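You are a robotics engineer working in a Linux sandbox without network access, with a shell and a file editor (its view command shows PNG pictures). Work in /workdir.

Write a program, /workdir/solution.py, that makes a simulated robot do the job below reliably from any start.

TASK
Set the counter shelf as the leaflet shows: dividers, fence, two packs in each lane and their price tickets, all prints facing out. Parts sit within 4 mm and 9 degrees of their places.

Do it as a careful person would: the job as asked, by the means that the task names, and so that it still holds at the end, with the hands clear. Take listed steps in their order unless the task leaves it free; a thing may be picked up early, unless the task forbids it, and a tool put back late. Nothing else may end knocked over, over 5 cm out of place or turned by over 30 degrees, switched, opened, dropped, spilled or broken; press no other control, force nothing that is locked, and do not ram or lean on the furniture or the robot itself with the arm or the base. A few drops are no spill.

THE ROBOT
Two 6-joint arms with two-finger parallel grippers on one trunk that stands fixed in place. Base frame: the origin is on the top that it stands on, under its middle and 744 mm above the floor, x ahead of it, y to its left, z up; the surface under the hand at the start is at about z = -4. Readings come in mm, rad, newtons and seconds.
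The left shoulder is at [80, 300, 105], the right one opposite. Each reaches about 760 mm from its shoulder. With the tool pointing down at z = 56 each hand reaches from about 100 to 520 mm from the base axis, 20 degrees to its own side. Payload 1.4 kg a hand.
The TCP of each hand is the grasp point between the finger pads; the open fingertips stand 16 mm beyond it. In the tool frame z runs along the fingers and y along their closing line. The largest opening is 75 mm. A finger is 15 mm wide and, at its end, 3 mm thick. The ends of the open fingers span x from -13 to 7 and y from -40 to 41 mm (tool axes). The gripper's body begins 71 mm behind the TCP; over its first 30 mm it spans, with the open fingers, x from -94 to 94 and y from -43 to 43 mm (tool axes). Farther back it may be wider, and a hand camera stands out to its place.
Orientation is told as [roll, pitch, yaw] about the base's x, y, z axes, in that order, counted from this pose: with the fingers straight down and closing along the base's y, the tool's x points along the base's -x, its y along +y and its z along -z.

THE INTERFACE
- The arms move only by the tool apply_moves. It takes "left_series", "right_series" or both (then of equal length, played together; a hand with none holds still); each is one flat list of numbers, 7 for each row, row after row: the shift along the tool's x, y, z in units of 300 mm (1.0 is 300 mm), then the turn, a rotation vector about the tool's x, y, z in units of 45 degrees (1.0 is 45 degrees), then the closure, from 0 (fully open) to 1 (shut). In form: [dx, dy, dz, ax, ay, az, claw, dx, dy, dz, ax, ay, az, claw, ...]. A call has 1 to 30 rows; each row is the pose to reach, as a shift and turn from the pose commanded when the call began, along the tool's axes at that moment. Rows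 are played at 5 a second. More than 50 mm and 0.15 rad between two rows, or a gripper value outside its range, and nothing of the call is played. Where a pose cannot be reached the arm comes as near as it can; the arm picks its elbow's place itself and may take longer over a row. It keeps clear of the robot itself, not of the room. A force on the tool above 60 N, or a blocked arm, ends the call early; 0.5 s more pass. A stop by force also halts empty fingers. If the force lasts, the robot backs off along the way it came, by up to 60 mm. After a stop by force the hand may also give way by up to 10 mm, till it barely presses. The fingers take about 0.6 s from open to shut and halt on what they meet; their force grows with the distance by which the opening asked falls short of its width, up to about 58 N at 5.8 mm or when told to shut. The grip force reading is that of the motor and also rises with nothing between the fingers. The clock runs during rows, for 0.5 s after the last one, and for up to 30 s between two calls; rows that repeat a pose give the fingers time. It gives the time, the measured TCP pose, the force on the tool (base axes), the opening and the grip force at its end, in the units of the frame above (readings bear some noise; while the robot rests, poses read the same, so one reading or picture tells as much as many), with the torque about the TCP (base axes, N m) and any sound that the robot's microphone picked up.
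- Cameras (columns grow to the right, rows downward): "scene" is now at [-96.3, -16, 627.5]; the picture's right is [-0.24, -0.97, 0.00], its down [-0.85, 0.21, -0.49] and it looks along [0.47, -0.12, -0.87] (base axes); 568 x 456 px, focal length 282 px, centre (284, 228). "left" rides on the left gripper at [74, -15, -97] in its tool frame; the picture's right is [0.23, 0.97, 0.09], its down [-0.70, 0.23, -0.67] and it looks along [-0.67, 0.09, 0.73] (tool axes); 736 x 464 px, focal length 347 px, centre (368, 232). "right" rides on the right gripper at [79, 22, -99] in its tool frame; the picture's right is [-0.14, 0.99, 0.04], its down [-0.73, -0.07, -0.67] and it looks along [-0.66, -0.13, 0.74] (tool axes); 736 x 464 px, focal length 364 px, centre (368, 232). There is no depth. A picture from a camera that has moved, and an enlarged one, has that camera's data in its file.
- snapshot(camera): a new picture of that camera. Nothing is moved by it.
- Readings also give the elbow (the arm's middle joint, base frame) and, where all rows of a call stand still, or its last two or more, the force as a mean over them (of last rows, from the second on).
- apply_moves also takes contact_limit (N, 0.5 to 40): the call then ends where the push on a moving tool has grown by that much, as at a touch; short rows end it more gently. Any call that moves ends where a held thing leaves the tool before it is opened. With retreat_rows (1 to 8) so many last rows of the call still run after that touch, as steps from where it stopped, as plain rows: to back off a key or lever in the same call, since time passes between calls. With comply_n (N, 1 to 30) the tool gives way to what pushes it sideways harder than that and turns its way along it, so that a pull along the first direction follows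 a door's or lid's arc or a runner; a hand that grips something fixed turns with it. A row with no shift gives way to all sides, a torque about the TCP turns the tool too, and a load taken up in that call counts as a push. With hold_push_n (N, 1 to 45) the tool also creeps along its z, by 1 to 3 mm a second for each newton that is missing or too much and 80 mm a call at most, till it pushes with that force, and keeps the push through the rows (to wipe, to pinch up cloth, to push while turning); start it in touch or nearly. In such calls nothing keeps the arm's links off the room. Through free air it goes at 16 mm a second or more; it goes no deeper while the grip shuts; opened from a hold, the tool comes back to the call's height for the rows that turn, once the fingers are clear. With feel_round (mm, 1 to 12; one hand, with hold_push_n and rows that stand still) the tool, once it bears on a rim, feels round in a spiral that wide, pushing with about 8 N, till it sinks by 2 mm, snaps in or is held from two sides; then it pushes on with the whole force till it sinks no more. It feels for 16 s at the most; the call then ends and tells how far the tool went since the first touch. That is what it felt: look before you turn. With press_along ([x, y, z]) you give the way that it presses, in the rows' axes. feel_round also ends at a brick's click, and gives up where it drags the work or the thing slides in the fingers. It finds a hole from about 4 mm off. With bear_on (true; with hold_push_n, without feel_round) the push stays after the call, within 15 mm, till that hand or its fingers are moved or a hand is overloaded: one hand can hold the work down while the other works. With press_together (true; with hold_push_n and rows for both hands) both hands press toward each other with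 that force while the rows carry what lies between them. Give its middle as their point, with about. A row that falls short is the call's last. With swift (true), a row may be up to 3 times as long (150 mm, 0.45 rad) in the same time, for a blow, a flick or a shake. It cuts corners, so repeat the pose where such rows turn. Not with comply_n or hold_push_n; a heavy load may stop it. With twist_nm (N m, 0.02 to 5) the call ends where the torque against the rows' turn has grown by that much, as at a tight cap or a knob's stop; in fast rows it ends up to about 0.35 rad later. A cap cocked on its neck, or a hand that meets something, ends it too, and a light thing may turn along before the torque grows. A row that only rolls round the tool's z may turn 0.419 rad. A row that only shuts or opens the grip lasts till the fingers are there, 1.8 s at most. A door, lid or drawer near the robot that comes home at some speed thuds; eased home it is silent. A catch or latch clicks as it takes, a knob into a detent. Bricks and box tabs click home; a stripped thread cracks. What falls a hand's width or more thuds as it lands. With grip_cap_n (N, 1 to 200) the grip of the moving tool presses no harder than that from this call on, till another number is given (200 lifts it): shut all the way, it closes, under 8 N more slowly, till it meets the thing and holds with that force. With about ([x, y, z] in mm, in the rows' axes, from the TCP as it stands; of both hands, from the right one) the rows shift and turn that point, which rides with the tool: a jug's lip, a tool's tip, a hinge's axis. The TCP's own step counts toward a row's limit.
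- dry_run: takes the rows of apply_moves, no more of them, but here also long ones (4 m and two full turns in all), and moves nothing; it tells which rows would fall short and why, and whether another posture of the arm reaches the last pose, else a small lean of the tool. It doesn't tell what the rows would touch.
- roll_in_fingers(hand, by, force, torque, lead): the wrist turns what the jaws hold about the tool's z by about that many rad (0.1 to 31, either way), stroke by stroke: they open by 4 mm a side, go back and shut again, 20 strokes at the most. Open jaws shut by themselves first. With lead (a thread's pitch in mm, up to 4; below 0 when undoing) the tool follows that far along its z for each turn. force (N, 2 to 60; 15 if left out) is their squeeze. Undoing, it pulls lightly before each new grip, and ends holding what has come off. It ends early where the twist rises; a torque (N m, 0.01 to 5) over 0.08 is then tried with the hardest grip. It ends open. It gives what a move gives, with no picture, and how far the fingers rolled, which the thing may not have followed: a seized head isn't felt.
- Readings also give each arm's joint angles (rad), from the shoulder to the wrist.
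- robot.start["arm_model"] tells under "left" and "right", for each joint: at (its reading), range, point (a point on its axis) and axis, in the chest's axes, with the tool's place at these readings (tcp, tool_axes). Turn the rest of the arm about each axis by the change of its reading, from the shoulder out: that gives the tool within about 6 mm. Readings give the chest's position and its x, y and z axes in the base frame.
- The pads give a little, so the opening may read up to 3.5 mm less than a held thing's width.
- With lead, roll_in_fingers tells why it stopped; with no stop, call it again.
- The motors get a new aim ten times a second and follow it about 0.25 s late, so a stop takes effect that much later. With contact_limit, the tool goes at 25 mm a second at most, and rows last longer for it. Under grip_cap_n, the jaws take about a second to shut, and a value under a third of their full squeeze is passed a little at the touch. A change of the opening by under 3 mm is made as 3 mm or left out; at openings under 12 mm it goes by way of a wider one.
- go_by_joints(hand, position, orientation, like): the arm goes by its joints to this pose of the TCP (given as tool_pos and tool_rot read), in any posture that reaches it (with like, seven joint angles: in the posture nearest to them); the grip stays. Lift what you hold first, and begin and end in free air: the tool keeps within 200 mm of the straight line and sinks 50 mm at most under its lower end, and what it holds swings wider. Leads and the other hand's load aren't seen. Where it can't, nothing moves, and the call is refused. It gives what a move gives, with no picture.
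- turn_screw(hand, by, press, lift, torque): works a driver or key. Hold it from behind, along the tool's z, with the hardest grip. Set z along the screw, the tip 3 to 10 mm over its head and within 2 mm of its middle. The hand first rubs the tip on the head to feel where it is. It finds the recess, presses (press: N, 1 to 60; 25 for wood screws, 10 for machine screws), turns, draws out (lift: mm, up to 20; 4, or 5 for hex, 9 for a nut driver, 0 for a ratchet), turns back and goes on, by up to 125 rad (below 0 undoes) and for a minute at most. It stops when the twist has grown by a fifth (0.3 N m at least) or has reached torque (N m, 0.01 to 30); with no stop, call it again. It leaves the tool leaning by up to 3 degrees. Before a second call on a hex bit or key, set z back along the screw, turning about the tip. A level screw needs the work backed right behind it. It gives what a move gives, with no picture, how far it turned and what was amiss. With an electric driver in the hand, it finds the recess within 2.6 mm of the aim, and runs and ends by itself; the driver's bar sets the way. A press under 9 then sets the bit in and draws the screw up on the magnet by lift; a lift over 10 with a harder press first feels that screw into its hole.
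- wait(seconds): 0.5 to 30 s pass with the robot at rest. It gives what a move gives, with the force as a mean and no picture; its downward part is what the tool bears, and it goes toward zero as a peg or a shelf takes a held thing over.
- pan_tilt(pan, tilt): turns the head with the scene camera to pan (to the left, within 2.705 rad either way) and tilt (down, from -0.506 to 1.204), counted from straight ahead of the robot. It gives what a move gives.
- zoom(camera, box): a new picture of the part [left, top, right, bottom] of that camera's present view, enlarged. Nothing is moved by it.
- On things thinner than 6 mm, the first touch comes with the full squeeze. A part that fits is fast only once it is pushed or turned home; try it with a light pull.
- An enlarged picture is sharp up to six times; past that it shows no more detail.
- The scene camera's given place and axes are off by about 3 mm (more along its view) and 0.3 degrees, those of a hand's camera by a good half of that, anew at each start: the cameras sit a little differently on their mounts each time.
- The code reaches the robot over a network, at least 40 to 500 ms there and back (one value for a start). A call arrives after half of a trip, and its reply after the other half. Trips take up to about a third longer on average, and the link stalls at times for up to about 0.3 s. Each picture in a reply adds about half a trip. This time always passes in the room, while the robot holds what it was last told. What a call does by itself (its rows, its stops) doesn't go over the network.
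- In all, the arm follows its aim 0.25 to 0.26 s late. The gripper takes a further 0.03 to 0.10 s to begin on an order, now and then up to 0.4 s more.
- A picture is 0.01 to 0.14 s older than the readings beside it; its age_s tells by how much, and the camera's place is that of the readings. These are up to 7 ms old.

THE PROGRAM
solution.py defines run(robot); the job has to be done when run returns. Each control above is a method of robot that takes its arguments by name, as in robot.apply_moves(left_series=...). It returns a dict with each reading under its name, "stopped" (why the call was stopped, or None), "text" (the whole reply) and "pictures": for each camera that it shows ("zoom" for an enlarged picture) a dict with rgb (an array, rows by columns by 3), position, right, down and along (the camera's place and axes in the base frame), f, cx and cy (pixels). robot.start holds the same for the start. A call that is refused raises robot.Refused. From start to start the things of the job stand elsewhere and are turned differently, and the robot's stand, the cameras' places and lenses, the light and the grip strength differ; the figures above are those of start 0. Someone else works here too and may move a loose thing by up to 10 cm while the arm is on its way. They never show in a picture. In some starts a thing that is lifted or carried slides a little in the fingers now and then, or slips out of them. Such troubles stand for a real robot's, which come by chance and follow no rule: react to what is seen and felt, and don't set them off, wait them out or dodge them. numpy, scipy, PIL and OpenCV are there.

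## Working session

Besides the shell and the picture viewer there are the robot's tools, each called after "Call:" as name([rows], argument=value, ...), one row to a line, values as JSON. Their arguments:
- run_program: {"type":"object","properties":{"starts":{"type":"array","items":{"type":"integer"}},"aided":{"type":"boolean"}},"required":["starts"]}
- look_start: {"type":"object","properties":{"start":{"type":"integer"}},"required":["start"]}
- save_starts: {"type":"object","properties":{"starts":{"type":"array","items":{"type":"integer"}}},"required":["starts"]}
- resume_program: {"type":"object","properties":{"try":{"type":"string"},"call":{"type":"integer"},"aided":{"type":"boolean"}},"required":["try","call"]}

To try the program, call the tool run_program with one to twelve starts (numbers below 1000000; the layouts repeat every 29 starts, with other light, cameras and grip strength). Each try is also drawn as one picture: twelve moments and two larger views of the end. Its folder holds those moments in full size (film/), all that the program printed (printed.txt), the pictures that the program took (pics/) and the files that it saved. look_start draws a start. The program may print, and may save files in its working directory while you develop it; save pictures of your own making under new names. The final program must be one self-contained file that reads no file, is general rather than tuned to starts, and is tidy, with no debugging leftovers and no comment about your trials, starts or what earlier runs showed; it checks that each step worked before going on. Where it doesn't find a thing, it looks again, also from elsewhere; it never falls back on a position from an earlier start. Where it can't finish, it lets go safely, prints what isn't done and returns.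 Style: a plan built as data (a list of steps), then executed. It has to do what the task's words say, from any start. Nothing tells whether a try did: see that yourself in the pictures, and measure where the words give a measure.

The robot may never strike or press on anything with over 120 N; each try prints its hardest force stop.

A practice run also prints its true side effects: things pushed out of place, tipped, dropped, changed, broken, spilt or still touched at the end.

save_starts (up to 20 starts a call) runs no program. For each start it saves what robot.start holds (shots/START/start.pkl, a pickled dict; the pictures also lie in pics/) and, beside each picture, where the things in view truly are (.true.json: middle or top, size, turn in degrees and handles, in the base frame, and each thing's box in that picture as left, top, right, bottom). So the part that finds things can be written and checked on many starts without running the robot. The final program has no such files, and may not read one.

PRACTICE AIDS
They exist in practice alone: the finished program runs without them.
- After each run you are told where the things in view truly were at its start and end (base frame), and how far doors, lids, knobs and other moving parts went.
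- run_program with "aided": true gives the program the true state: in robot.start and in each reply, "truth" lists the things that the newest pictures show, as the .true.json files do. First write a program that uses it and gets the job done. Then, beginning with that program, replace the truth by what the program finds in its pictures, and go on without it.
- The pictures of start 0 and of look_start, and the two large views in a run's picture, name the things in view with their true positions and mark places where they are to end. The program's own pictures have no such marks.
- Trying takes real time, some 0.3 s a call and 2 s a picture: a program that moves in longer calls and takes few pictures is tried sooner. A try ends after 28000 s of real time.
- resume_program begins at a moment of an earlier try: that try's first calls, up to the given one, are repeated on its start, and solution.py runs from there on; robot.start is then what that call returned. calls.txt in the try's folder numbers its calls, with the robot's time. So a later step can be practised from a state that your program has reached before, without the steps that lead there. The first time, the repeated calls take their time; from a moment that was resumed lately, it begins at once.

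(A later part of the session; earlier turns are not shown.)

```bash
cd /workdir && ls runs/044_start75/ | head -40 | tr '\n' ' '; cat dev/m.py; python dev/m.py 044_start75 3 0.8 8 9 10 18 19 29; cat dev/replay.py dev/rq.py dev/rqs.py
```

```text
calls.txt f002loc0.jpg f003loc0.jpg f004loc0.jpg f005loc0.jpg f006loc0.jpg f008re0.jpg f009re0.jpg f010re0.jpg f011loc0.jpg f012loc0.jpg f013loc0.jpg f014loc0.jpg f015loc0.jpg f016re0.jpg f016re1.jpg f018re0.jpg f019re0.jpg f019re1.jpg f020loc0.jpg f021loc0.jpg f022loc0.jpg f023loc0.jpg f024loc0.jpg f025re0.jpg f025re1.jpg f025re2.jpg f026re0.jpg f026re1.jpg f026re2.jpg f027re0.jpg f027re1.jpg f027re2.jpg f029re0.jpg f030re0.jpg f031re0.jpg f032loc0.jpg f033loc0.jpg f034loc0.jpg f035loc0.jpg import sys,glob; sys.path.insert(0,'/workdir/dev')
from ld import *
D=glob.glob('/workdir/runs/'+sys.argv[1])[0]; cols=int(sys.argv[2]); sc=float(sys.argv[3]); fs=[]
for n in sys.argv[4:]:
    if '_start' in n: D=glob.glob('/workdir/runs/'+n)[0]
    else: fs+=sorted(glob.glob(f'{D}/f{int(n):03d}*.jpg' if n.isdigit() else f'{D}/{n}'))
ims=[cv2.imread(f) for f in fs]
for i,f in zip(ims,fs): cv2.putText(i,f.split('start')[-1],(4,18),0,.6,(0,0,255),2)
mont(ims,'/workdir/v/a.png',cols,sc,False)
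"""replay a recorded run offline; collect the inputs of watch_part / refit of plates"""
import os; os.environ['OMP_NUM_THREADS']=os.environ['OPENBLAS_NUM_THREADS']='1'
import sys,pickle,glob,json,cv2,types,numpy as np,math
cv2.setNumThreads(1)
class End(BaseException): pass
class Refused(Exception): pass
class Replay:
    Refused=Refused
    def __init__(s,run):
        s.dir='/workdir/runs/'+run; s.start=pickle.load(open(s.dir+'/start.pkl','rb')); s.n=0; s.rec={}; s.truth=None
        with open(s.dir+'/replies.pkl','rb') as f:
            while True:
                try: r=pickle.load(f)
                except EOFError: break
                s.rec[r[0]]=r
        s.files=iter([f for f in sorted(glob.glob(s.dir+'/pics/*.png'),key=lambda f:int(f.split('/')[-1].split('_')[0])) if not f.split('/')[-1].startswith('000')])
        s.truths={int(l.split(' ',1)[0]):l.split(' ',1)[1] for l in open(s.dir+'/truth.txt')} if os.path.exists(s.dir+'/truth.txt') else {}
        s.recent=[]
    def __getattr__(s,name):
        def g(**k):
            s.n+=1
            if s.n>max(s.rec): raise End('end')
            if s.n not in s.rec: raise Refused('refused')
            _,n,args,reply,pics=s.rec[s.n]
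            if n!=name or set(args)!=set(k): raise End(f'diverged at {s.n}: {name} vs {n}')
            reply=dict(reply); reply['pictures']={}
            if n in('zoom','snapshot'):
                f=next(s.files)
                for c,p in pics.items(): reply['pictures'][c]={**p,'rgb':cv2.imread(f)[:,:,::-1].copy(),'file':f}
            if s.n in s.truths: s.recent=(s.recent+[json.loads(s.truths[s.n])])[-2:]
            return reply
        return g
def module(path):
    m=types.ModuleType('sol'); sys.modules['sol']=m
    exec(compile(open(path).read().split('# ---- debug layer')[0],path,'exec'),m.__dict__)
    init=m.View.__init__
    def i2(s,picture,*a,**k): init(s,picture,*a,**k); s.file=picture.get('file')
    m.View.__init__=i2
    m.View.__getstate__=lambda s:{k:v for k,v in vars(s).items() if k not in('rgb','edge_maps')}
    def ss(s,d): s.__dict__.update(d); s.rgb=cv2.imread(s.file)[:,:,::-1].copy()
    m.View.__setstate__=ss
    m.Arm.__getstate__=lambda s:{k:v for k,v in vars(s).items() if k!='is_allowed'}
    m.World.__getstate__=lambda s:{k:v for k,v in vars(s).items() if k not in('bare','taken','racks')}
    return m
def current():
    open('/tmp/cur%d.py'%os.getpid(),'w').write(''.join(open(f).read() for f in sorted(glob.glob('/workdir/src/*.py')))); return module('/tmp/cur%d.py'%os.getpid())
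KIND={'shelf divider':'divider','front fence':'fence','tape pack':'red pack','crayon box':'yellow pack','chalk box':'blue pack','glue stick pack':'orange pack'}
if __name__=='__main__':
  for run in sys.argv[1:]:
    R=Replay(run); m=module(R.dir+'/solution.py'); out=[]; W=[]
    wi=m.Worker.__init__
    def w2(s,*a): wi(s,*a); W.append(s)
    m.Worker.__init__=w2
    wp=m.Arm.watch_part
    def wp2(s,*a): out.append(('watch',R.n,str(s.part),R.recent,pickle.dumps((s,a,W[0].world)))); return wp(s,*a)
    m.Arm.watch_part=wp2
    rf=m.Scout.refit
    def rf2(s,part,*a,**k):
        if part.seat is not None: out.append(('refit '+sys._getframe(1).f_code.co_name,R.n,str(part),R.recent,pickle.dumps((s.world,part,a,k))))
        return rf(s,part,*a,**k)
    lo=m.Arm.learn
    def lo2(s,view,shape,scale,seems,noise,blockers):
        if sys._getframe(1).f_code.co_name!='locate': return lo(s,view,shape,scale,seems,noise,blockers)
        blob=pickle.dumps((s,view,shape,noise)); f=lo(s,view,shape,scale,seems,noise,blockers)
        if f.support<.68 and f.seen>60 and s.sightings>4: out.append(('locate',R.n,(f.support,f.seen),None,blob))
        return f
    m.Arm.learn=lo2
    m.Scout.refit=rf2; m.print=lambda *a:0
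    try: m.run(R); e='done'
    except End as x: e=str(x)
    print(run,e,R.n,len(out),flush=True); os.makedirs('/workdir/dev/rec',exist_ok=True); pickle.dump(out,open(f'/workdir/dev/rec/{run}.pkl','wb'))
from wq import *
class S(Scout):
    def __init__(s,w): s.world=w
for run in sys.argv[1:]:
    res=[]
    for kind,n,name,truth,blob in [r for r in pickle.load(open(f'/workdir/dev/rec/{run}.pkl','rb')) if r[0].startswith('refit')]:
        world,part,a,k=pickle.loads(blob); a=(*a[:2],[g if i==0 else part.ways_to_rest(g)[0] for i,g in enumerate(a[2])]) if len(a)>2 else a; kind=kind.replace('<genexpr>','let_go'); F=[]; se=Fit.search
        def s2(s,*x): F.append(s); return se(s,*x)
        Fit.search=s2; v=S(world).refit(part,*a,**k); Fit.search=se; f=max(F,key=lambda f:f.merit)
        res.append((run,n,name,kind[6:],v,f.support,f.seen,math.degrees(np.linalg.norm(lean_of(f.at))),truth_of(truth,world,name,f.at),[round(x.support,2) for x in F[:3]]))
    pickle.dump(res,open(f'/tmp/rq_{run}.pkl','wb'))
import pickle,glob,numpy as np,collections
np.set_printoptions(precision=2,suppress=True,linewidth=200)
R=[r for f in sorted(glob.glob('/tmp/rq_*.pkl')) for r in pickle.load(open(f,'rb'))]
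for kind in ('divider','fence','ticket','pack'):
    for who in ('let_go','review','find_again'):
        S=[r for r in R if kind in r[2] and r[3]==who]
        if not S: continue
        E=np.abs([r[8] for r in S if r[8] is not None and r[4]])
        print(kind,who,dict(collections.Counter(r[4] for r in S)),'sup',np.percentile([r[5] for r in S if r[6]>24],[0,2,10,50]),'rms',np.sqrt((E**2).mean(0)),'max',E.max(0).round(1))
np.set_printoptions(precision=1)
for r in R:
    if r[4] is False or r[7]>1.8 or r[8] is not None and np.abs(r[8]).max()>2.8: print(r[0][2:].replace('_start',' '),*r[1:5],round(r[5],2),r[6],'tilt',round(r[7],1),*r[8:])
```

View /workdir/v/a.png

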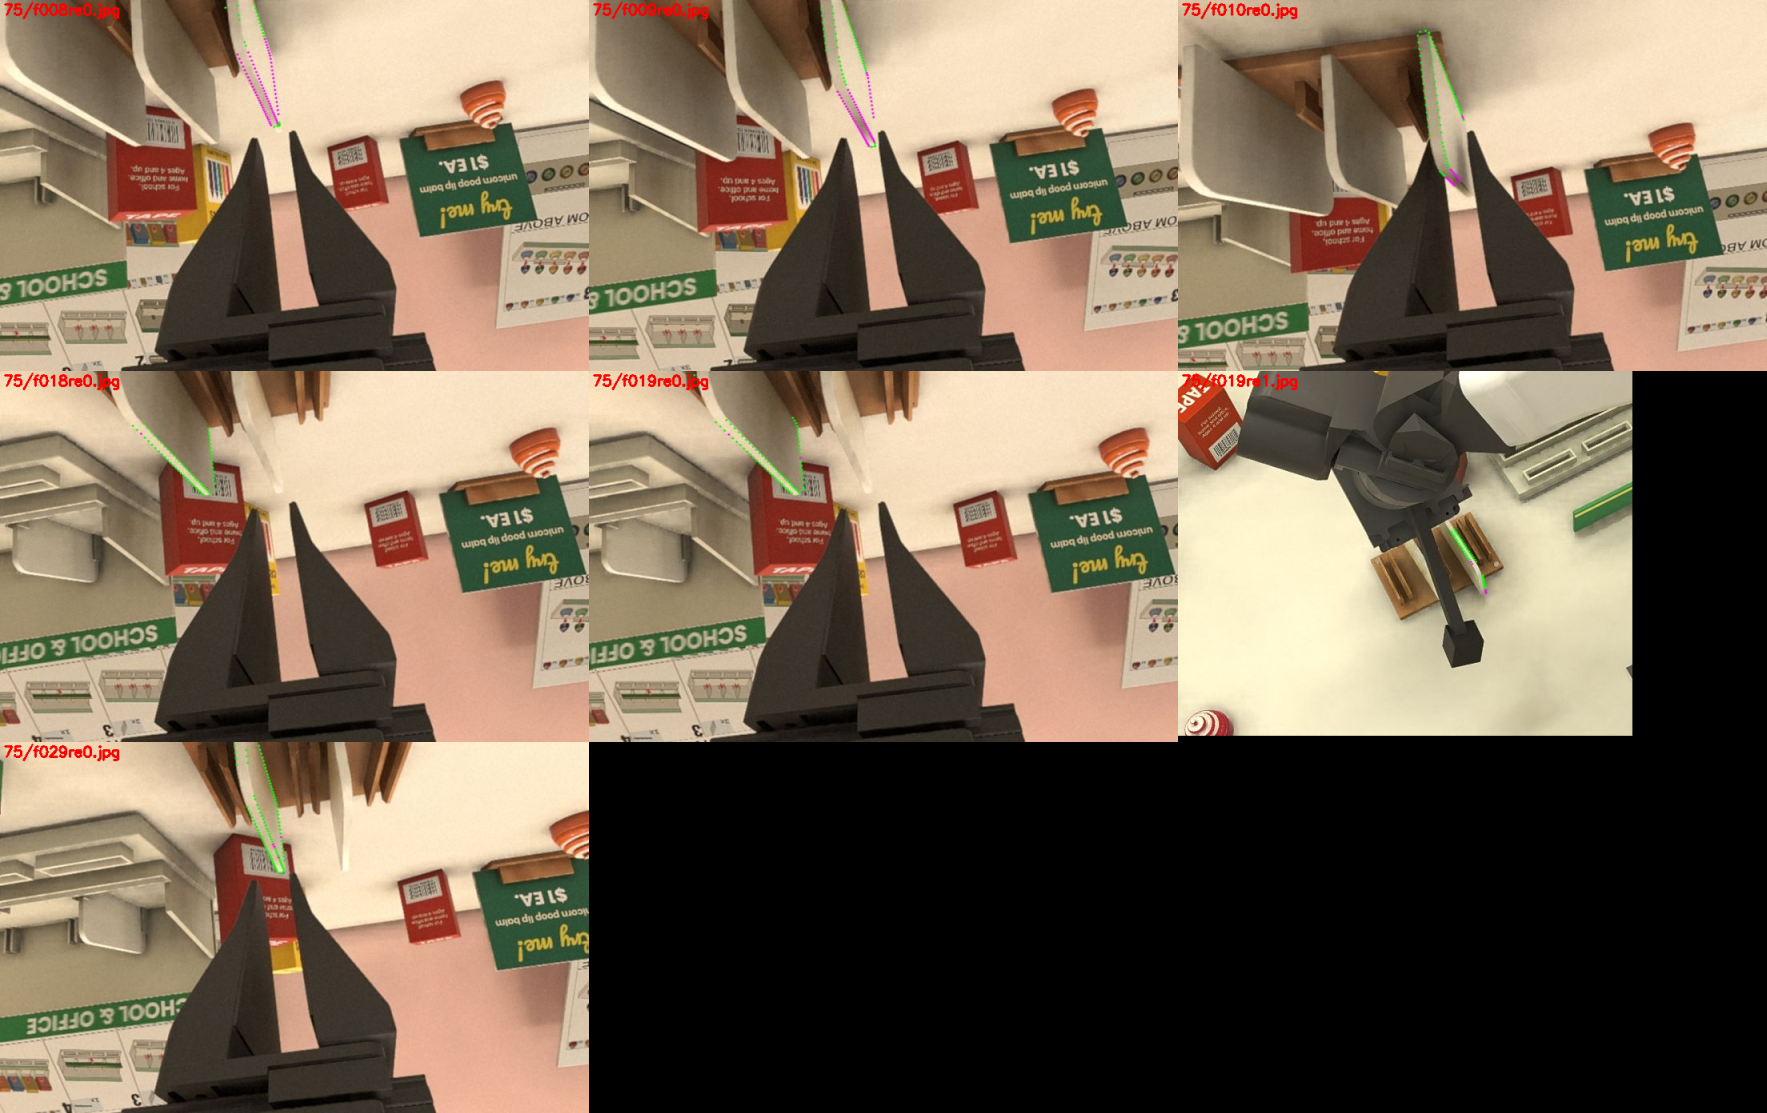

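```bash
cd /workdir && cat src/30_vision.py src/42_fallen.py
```

```text
# ---------------------------------------------------------------------------
# Pictures, and fitting shapes to their edges
# ---------------------------------------------------------------------------

DIRECTIONS = 12
FINEST = 1.8  # in pixels to the mm; the shapes are not true to more than that


def camera_pose(picture):
    axes = np.column_stack([picture["right"], picture["down"], picture["along"]])
    return pose(picture["position"], Rotation.from_matrix(axes).as_matrix())


class View:
    """A picture with its camera, and the parts of the robot that stand in its way."""

    def __init__(self, picture, at=None, blockers=Boxes()):
        self.at = camera_pose(picture) if at is None else at
        self.rgb = np.ascontiguousarray(picture["rgb"], dtype=np.uint8)
        self.f = float(picture["f"])
        self.centre = np.array([picture["cx"], picture["cy"]]) - 0.5
        self.size = np.array(self.rgb.shape[1::-1])
        self.blockers = blockers
        self.white = np.full(3, 150.0)

    @property
    def eye(self):
        return self.at[:3, 3]

    def move_to(self, at):
        self.at, self.blockers = at, self.blockers.placed(at @ inverse(self.at))

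    def local(self, points):
        return (points - self.eye) @ self.at[:3, :3]

    def pixels(self, points):
        local = self.local(np.asarray(points, float))
        return self.centre + self.f * local[..., :2] / np.maximum(local[..., 2:], 1.0)

    def shows(self, points, border=0):
        pixels = self.pixels(points)
        inside = np.all((pixels >= border) & (pixels <= self.size - 1 - border), axis=-1)
        return inside & (self.local(points)[..., 2] > 20)

    def sees(self, points, blockers=Boxes(), border=0):
        return self.shows(points, border) & ~(self.blockers + blockers).hide(self.eye, points).any(axis=1)

    def flow(self, points):
        """How each point's pixel changes as the point moves: N x 2 x 3."""
        local = self.local(points)
        axes = self.at[:3, :3].T
        slope = (local[:, :2] / local[:, 2:])[:, :, None]
        return (axes[None, :2] - slope * axes[2]) * (self.f / local[:, 2])[:, None, None]

    def rays(self, pixels):
        flat = (np.asarray(pixels, float) - self.centre) / self.f
        return np.concatenate([flat, np.ones_like(flat[..., :1])], axis=-1) @ self.at[:3, :3].T

    def at_height(self, pixels, z):
        rays = self.rays(pixels)
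        return self.eye + rays * (z - self.eye[2]) / rays[..., 2:]

    def sample(self, pixels):
        """The picture's colours at a 2-d array of pixel places."""
        return cv2.remap(self.rgb, pixels.astype(np.float32), None, cv2.INTER_LINEAR,
                         borderMode=cv2.BORDER_REPLICATE).astype(np.float32)

    def balance(self, points):
        """Take the colour seen at most of these points as white."""
        if len(points) > 20:
            self.white = np.median(self.sample(self.pixels(points)[None])[0], axis=0) + 1

    def tint(self, points):
        """Hue (degrees, -60 to 300), saturation and brightness at these points."""
        if not len(points):
            return np.zeros((3, 0))
        pixels = self.pixels(points).reshape(len(points), -1, 2)
        rgb = sum(self.sample(pixels + 0.5 * corner[1:]) for corner in SIGNS[:4]) / (4 * self.white)
        hue, saturation, brightness = cv2.split(cv2.cvtColor(rgb.astype(np.float32), cv2.COLOR_RGB2HSV))
        return np.reshape([(hue + 60) % 360 - 60, saturation, brightness], (3, *points.shape[:-1]))

    @cached_property
    def edge_maps(self):
        """For each edge direction, each pixel's distance (quarter pixels) from an edge that runs so."""
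        xx = yy = xy = 0
        for channel in cv2.split(self.rgb):
            smooth = np.log(cv2.GaussianBlur(channel.astype(np.float32), (0, 0), 1.0) + 25)
            dx, dy = cv2.Sobel(smooth, cv2.CV_32F, 1, 0), cv2.Sobel(smooth, cv2.CV_32F, 0, 1)
            xx, yy, xy = xx + dx * dx, yy + dy * dy, xy + dx * dy
        angle, strength = 0.5 * np.arctan2(2 * xy, xx - yy), np.sqrt((xx + yy) / 3) * 1000
        floor = max(60.0, 2.2 * float(np.median(strength[::3, ::3])))
        rows, columns = np.nonzero(cv2.Canny((strength * np.cos(angle)).astype(np.int16),
                                             (strength * np.sin(angle)).astype(np.int16),
                                             floor, 1.5 * floor, L2gradient=True))
        maps = np.ones((DIRECTIONS, *angle.shape), np.uint8)
        for k, layer in enumerate(maps):
            layer[rows, columns] = np.cos(2 * (angle[rows, columns] - k * math.pi / DIRECTIONS)) < 0.8
            layer[:] = np.minimum(4 * cv2.distanceTransform(layer, cv2.DIST_L2, 3).clip(0, 64) + 0.5, 255)
        return maps

    def nearness(self, pixels, tangents, reach):
        """How near (0 to 1) each pixel is to an edge along its tangent; 0 outside the picture."""
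        kind = np.rint(np.arctan2(tangents[..., 0], -tangents[..., 1]) * DIRECTIONS / math.pi).astype(int)
        index = np.rint(pixels).astype(int)
        column, row = np.clip(index[..., 0], 0, self.size[0] - 1), np.clip(index[..., 1], 0, self.size[1] - 1)
        near = np.maximum(0.0, 1 - (self.edge_maps[kind % DIRECTIONS, row, column] / (4.0 * reach)) ** 2)
        return near * (column == index[..., 0]) * (row == index[..., 1])

    def edge_offsets(self, points, directions, bright, reach):
        """Across each edge point: the normal, and the offset and clarity of the nearest clear edge."""
        flow = self.flow(points)
        tangents = unit(np.einsum("nij,nj->ni", flow, directions))
        normals = tangents[:, ::-1] * [1, -1]
        across = np.einsum("ni,nij->nj", normals, flow)
        coarse = (np.linalg.norm(across, axis=1, keepdims=True) / FINEST).clip(1, 3)
        side = np.sign(np.sum(across * bright, axis=1))
        steps = np.arange(-2 * math.ceil(reach) - 4, 2 * math.ceil(reach) + 5) / 2
        line = self.pixels(points)[:, None] + (coarse * normals)[:, None] * steps[:, None]
        profile = sum(self.sample(line + tangents[:, None] * along) for along in (-2, -1, 0, 1, 2)) / 5
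        slope = ndimage.gaussian_filter1d(profile, 1.4, axis=1, order=1, mode="nearest") * 2
        slope /= profile.mean(axis=(1, 2), keepdims=True) + 25
        strength = np.where(side[:, None] == 0, np.sqrt((slope ** 2).mean(axis=2)),
                            slope.mean(axis=2) * side[:, None])
        middle, before, after = strength[:, 3:-3], strength[:, 2:-4], strength[:, 4:-2]
        peak = (middle > before) & (middle >= after) & (middle > 0.008)
        merit = peak * middle / (np.abs(middle) + 0.03) * np.exp(-(steps[3:-3] / reach) ** 2)
        rows, best = np.arange(len(points)), merit.argmax(axis=1)
        a, b, c = before[rows, best], middle[rows, best], after[rows, best]
        offsets = steps[3:-3][best] + 0.25 * (a - c) / np.minimum(a - 2 * b + c, -1e-9)
        found = merit[rows, best] > 0
        clarity = found * b * b / (b * b + 0.018 ** 2)
        return across / coarse, offsets * found, clarity


def freedom(shift=(0, 0, 0), turn=(0, 0, 0), size=0.0, axes=np.eye(3)):
    """The expected errors of a pose, as columns of (shift, turn, growth)."""
    columns = np.zeros((7, 7))
    columns[:3, :3], columns[3:6, 3:6], columns[6, 6] = axes * shift, axes * turn, size
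    return columns[:, columns.any(axis=0)]


def point_motion(points, pivot):
    """How points move with a shift, a turn and a growth about the pivot: N x 3 x 7."""
    arm = points - pivot
    out = np.zeros((len(points), 3, 7))
    out[:, :, :3] = np.eye(3)
    out[:, :, 3:6] = np.cross(np.eye(3), arm[:, None]).transpose(0, 2, 1)
    out[:, :, 6] = arm
    return out


class Fit:
    """The pose of a shape that best explains the edges in some views.

    It may differ from the guess by a mix of the columns of `loose`, about `pivot`.
    """

    def __init__(self, views, shape, guess, scale, loose, pivot=None, blockers=Boxes()):
        self.views, self.shape, self.blockers = views, shape, blockers
        self.guess, self.guessed_scale, self.loose = guess, scale, loose
        self.pivot = guess[:3, 3] if pivot is None else pivot
        self.mix = np.zeros(loose.shape[1])
        self.information = np.zeros((7, 7))
        self.support = self.seen = 0.0

    @property
    def change(self):
        return self.loose @ self.mix

    @property
    def merit(self):
        """The support, less something for how far the fit has strayed."""
        return self.support - (0.002 + 0.3 / max(self.seen, 12)) * self.mix @ self.mix

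    @property
    def verdict(self):
        """Whether the views show the shape; None if too little of it is in sight."""
        return self.support > (0.3 if self.shape.faint else 0.4) if self.seen >= 25 else None

    @property
    def scale(self):
        return self.guessed_scale * (1 + self.change[6])

    @property
    def at(self):
        change = self.change
        turn = rot_of(change[3:6])
        arm = (1 + change[6]) * turn @ (self.guess[:3, 3] - self.pivot)
        return pose(self.pivot + change[:3] + arm, turn @ self.guess[:3, :3])

    def edges(self, view):
        rows = self.shape.in_sight(view, self.at, self.scale, self.blockers)
        return rows[:, :3], rows[:, 3:6], rows[:, 6:9], rows[:, 14]

    def refine(self, reaches=(4, 3, 2, 2)):
        for reach in reaches:
            table = [np.zeros((0, 10))]
            for view in self.views:
                points, directions, bright, trust = self.edges(view)
                if len(points):
                    across, offsets, clarity = view.edge_offsets(points, directions, bright, reach)
                    slopes = np.einsum("ni,nij->nj", across, point_motion(points, self.pivot + self.change[:3]))
                    trust = trust / (1 + np.sum((across * SHAPE_NOISE / EDGE_NOISE) ** 2, axis=1))
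                    table.append(np.column_stack([slopes, offsets, clarity, trust]))
            table = np.vstack(table)
            slopes, (offsets, clarity, trust) = table[:, :7], table[:, 7:].T
            rates, step = slopes @ self.loose, np.zeros_like(self.mix)
            for width in (0.6 * reach, 0.4 * reach, 0.3 * reach):
                weights = trust * clarity / (1 + ((offsets - rates @ step) / width) ** 2) ** 2
                step = np.linalg.solve(rates.T @ (rates * weights[:, None]) + np.eye(len(step)),
                                       rates.T @ (weights * offsets) - self.mix)
            self.mix = self.mix + step
            self.information = slopes.T @ (slopes * weights[:, None])
            self.seen = len(offsets)
            self.support = float(np.sum(clarity * np.exp(-((offsets - rates @ step) / 1.2) ** 2))) / max(self.seen, 12)
        return self

    def search(self, tries=1500, rivals=3):
        """Find the pose from far off: breed random mixes on the edge maps, and refine the best."""
        random = np.random.default_rng(0)
        parts = []
        for view in self.views:
            points, directions, _, trust = self.edges(view)
            some = random.permutation(len(points))[:240 // len(self.views)]
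            if len(some):
                flow = view.flow(points[some])
                rate = (flow @ point_motion(points[some], self.pivot) @ self.loose).reshape(2 * len(some), -1)
                parts.append((view, view.pixels(points[some]), np.einsum("nij,nj->ni", flow, directions[some]),
                              rate, np.sqrt(trust[some])))
        if not parts:
            return self
        rates, total = np.vstack([part[3] for part in parts]), sum(part[4].sum() for part in parts)
        gains, ways = np.linalg.eigh(rates.T @ rates * 2 / len(rates))
        gains = np.sqrt(np.maximum(gains, 1e-9))
        mixes = random.normal(size=(tries, len(gains))) * 1.2
        mixes[0] = 0
        reach = max(4.0, 0.35 * gains.max())
        while True:
            merit = sum(view.nearness(pixels + (mixes @ rate.T).reshape(len(mixes), -1, 2), tangents, reach) @ weights
                        for view, pixels, tangents, rate, weights in parts) / total
            mixes = mixes[np.argsort(0.002 * (mixes ** 2).sum(axis=1) - merit)]
            done = reach <= 2.5
            mixes = mixes[apart(mixes @ ways * gains, 3.0 if done else 0.6 * reach, rivals if done else 16)]
            if done:
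                break
            brood = random.normal(size=(tries // 32, *mixes.shape)) * np.minimum(0.35 * reach / gains, 0.6) @ ways.T
            mixes = np.vstack([mixes, *(mixes + brood)])
            reach = max(2.5, 0.7 * reach)
        start, results = self.mix, []
        for mix in mixes:
            self.mix = start + mix
            self.refine((3, 2))
            results.append((self.merit, self.mix))
        self.mix = max(results, key=lambda result: result[0])[1]
        return self.refine((2, 2))


def apart(points, distance, count):
    """The numbers of the first points that keep this distance from those before them."""
    left, chosen = np.arange(len(points)), []
    while len(left) and len(chosen) < count:
        chosen.append(left[0])
        left = left[np.linalg.norm(points[left] - points[left[0]], axis=1) > distance]
    return chosen


# ---------------------------------------------------------------------------
# Finding a part that may lie anyhow
# ---------------------------------------------------------------------------

# How far a part may end from where it fell, and at which heights over the table it is likely to rest.
BOUNCE, RESTING_HEIGHTS = 230.0, (0, 0, 0, RACK_FLOOR, SHELF_FLOOR, RACK_TOP)


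def silhouette(view, body):
    """The pixels of a view that these boxes cover."""
    mask = np.zeros(view.size[::-1], np.uint8)
    for corners in body.corners():
        if view.local(corners)[:, 2].min() > 5:
            cv2.fillConvexPoly(mask, cv2.convexHull(np.rint(view.pixels(corners)).astype(np.int32)), 1)
    return mask > 0


class Traces:
    """What one view shows that might be a part, beside the known things."""

    def __init__(self, view, part, known):
        self.view, self.part = view, part
        self.lines = np.random.default_rng(0).permutation(part.shape.lines(part.scale))
        self.face = np.array(list(itertools.product((-0.7, -0.25, 0.25, 0.7), (0,), (-0.55, 0, 0.55)))) * part.half
        hue, saturation, _ = tint = view.tint(view.eye + 100 * view.rays(np.indices(view.size).T))
        colour = has_colour(tint, part.paint, 5) * 1.0
        if part.colour and part.hue is not None and part.hue < 90:
            colour *= np.clip(0.45 + 3 * (saturation - HUES[part.colour][2]), 0, 1)
            colour *= np.clip(2.5 - np.abs(hue - part.hue) / 8, 0, 1)
        standing = joined(thing.body()[1:2] if thing.kind == "shelf" else thing.body() for thing in known)
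        alike = standing[np.array([thing.paint == part.paint for thing in known])]
        self.colour = ndimage.grey_opening(colour, 2) * ~silhouette(view, alike.grown(2) + view.blockers)
        plain = (colour > 0) & (view.edge_maps.min(axis=0) > 10) | (part.paint != "white")
        maps = [ndimage.maximum_filter(self.colour, 7), silhouette(view, standing + view.blockers), plain]
        self.maps = np.stack([np.pad(each, 1, constant_values=rim) for each, rim in zip(maps, (0, 1, 1))])

    def at(self, pixels):
        """How much of the part's colour is beside these pixels, whether things cover them, and whether they're plain."""
        column, row = np.moveaxis(np.rint(pixels + 1).clip(0, self.view.size + 1).astype(int), -1, 0)
        return self.maps[:, row, column]

    def merits(self, poses, reach, count):
        """How well the part's edges, at each of these poses, run along edges of its colour."""
        view, half, lines = self.view, self.part.half, self.lines[:count]
        middles, turns = poses[:, None, :3, 3], poses[:, :3, :3].transpose(0, 2, 1)
        points, eye = middles + lines[:, :3] @ turns, (view.eye - middles) @ poses[:, :3, :3]
        pixels = view.pixels(points)
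        colour, covered, _ = self.at(pixels)
        near = view.nearness(pixels, view.pixels(points + lines[:, 3:] @ turns) - pixels, reach)
        plain = self.at(view.pixels(middles + self.face @ turns))[1:].max(axis=0).mean(axis=1, keepdims=True)
        plain[np.abs(unit(eye)[..., 1]) < 0.45] = 0.9
        facing = (eye / half * np.trunc(1.01 * lines[:, :3] / half) > 1).any(axis=2)
        return np.average(np.maximum(plain * colour * (0.2 + 0.8 * near), 0.25 * covered), 1, facing + 1e-6)

    def looks(self, fit):
        """For the points of a fit's edges and of its face that are in sight, how well each looks like the part."""
        side = unit(self.view.eye - fit.at[:3, 3]) @ fit.at[:3, 1]
        face = apply(fit.at, self.face + (0, 4 * np.sign(side), 0))
        face = face[self.view.sees(face, fit.blockers) & (abs(side) > 0.35)]
        return self.at(self.view.pixels(fit.edges(self.view)[0]))[0], self.at(self.view.pixels(face))[2]


def scatter(random, part, traces, spot, count):
    """Random poses in which the part rests near a spot, with a point of it on its colour in these traces."""
    pixels = np.argwhere(traces.colour ** 4 > random.random(traces.colour.shape))[:, ::-1]
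    reach = BOUNCE + part.half.max()
    pixels = pixels[np.linalg.norm(traces.view.at_height(pixels, TABLE + 20)[:, :2] - spot[:2], axis=1) < reach]
    if not len(pixels):
        return np.zeros((0, 4, 4))
    sides = np.array([(0, 0), (1, 0), (0, 1)][:2 + (part.kind == "pack")]) * math.pi / 2
    leans = random.choice(sides, count) + random.normal(size=(count, 2)) * random.choice((0, 0, 0.5), (count, 1))
    leans[:, 1] *= min(1.0, 50 / part.half[0]) ** 2
    turns = Rotation.from_euler("xyz", np.column_stack([leans, random.uniform(0, 2 * math.pi, count)])).as_matrix()
    heights = TABLE + random.choice(RESTING_HEIGHTS, count) + np.abs(turns[:, 2]) @ part.half
    inside = (turns @ random.uniform(-part.half, part.half, (count, 3))[..., None])[..., 0]
    poses = np.tile(np.eye(4), (count, 1, 1))
    poses[:, :3, :3] = turns
    poses[:, :3, 3] = traces.view.at_height(random.choice(pixels, count), (heights + inside[:, 2])[:, None]) - inside
    return poses


def find_anyhow(views, part, known, spot, guesses):
    """The merit and pose of the best fit of a part near a spot: random poses are bred, and the best are refined."""
    random, blockers = np.random.default_rng(len(views)), bodies(known)
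    all_traces = [Traces(view, part, known) for view in views]
    solid = blockers + boxes([(-2000, 2000), (-2000, 2000), (-500, TABLE)])

    def fittest(poses, reach, count, kept):
        merits = sum(traces.merits(poses, reach, count) for traces in all_traces) if len(poses) else np.zeros(0)
        return poses[np.argsort(-merits)[:kept]]

    poses = np.vstack([fittest(scatter(random, part, traces, spot, 10000), 12, 24, 300)
                       for traces in all_traces for _ in range(20 if part.paint == "white" else 4)])
    for reach in np.geomspace(12, 3, 14):
        poses = fittest(poses, reach, 64, 3000)
        poses = poses[part.body(poses).clearance(solid, 1) > -reach]
        if not len(poses):
            return 0.0, None
        spreads = (poses[:, :3, :3] * part.half) @ poses[:, :3, :3].transpose(0, 2, 1)
        parents = poses[apart(np.hstack([poses[:, :3, 3], spreads.reshape(-1, 9)]), 3 + reach, 70)]
        brood = np.repeat(parents, 80, axis=0)
        steps = random.normal(size=(len(brood), 6)) * random.uniform(0.1, 0.5, (len(brood), 1)) * reach
        levers = np.sqrt(part.half @ part.half - part.half ** 2)
        brood[:, :3, 3] += steps[:, :3]
        brood[:, :3, :3] = brood[:, :3, :3] @ Rotation.from_rotvec(1.5 * steps[:, 3:] / levers).as_matrix()
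        poses = np.vstack([parents, brood])
    finds = []
    for at in [*guesses, *parents[:12]]:
        fit = Fit(views, part.shape, at, part.scale, tumbling(part, at, 2.5), blockers=blockers).search(500, 2)
        edges, faces = zip(*(traces.looks(fit) for traces in all_traces))
        in_sight = 0.6 + sorted(map(len, edges))[-2] / len(all_traces[0].lines)
        shares = [in_sight, *(1.2 * np.mean(np.concatenate([[1], *each])) for each in (edges, faces))]
        finds.append((fit.support * np.minimum(shares, 1).prod(), fit.at))
    return max(finds, key=lambda find: find[0])


def tumbling(part, at, spread):
    """The freedom of a part to shift and turn in all ways, so that its corners move by about `spread`."""
    return freedom((spread,) * 3, spread / np.sqrt(part.half @ part.half - part.half ** 2), axes=at[:3, :3])
```

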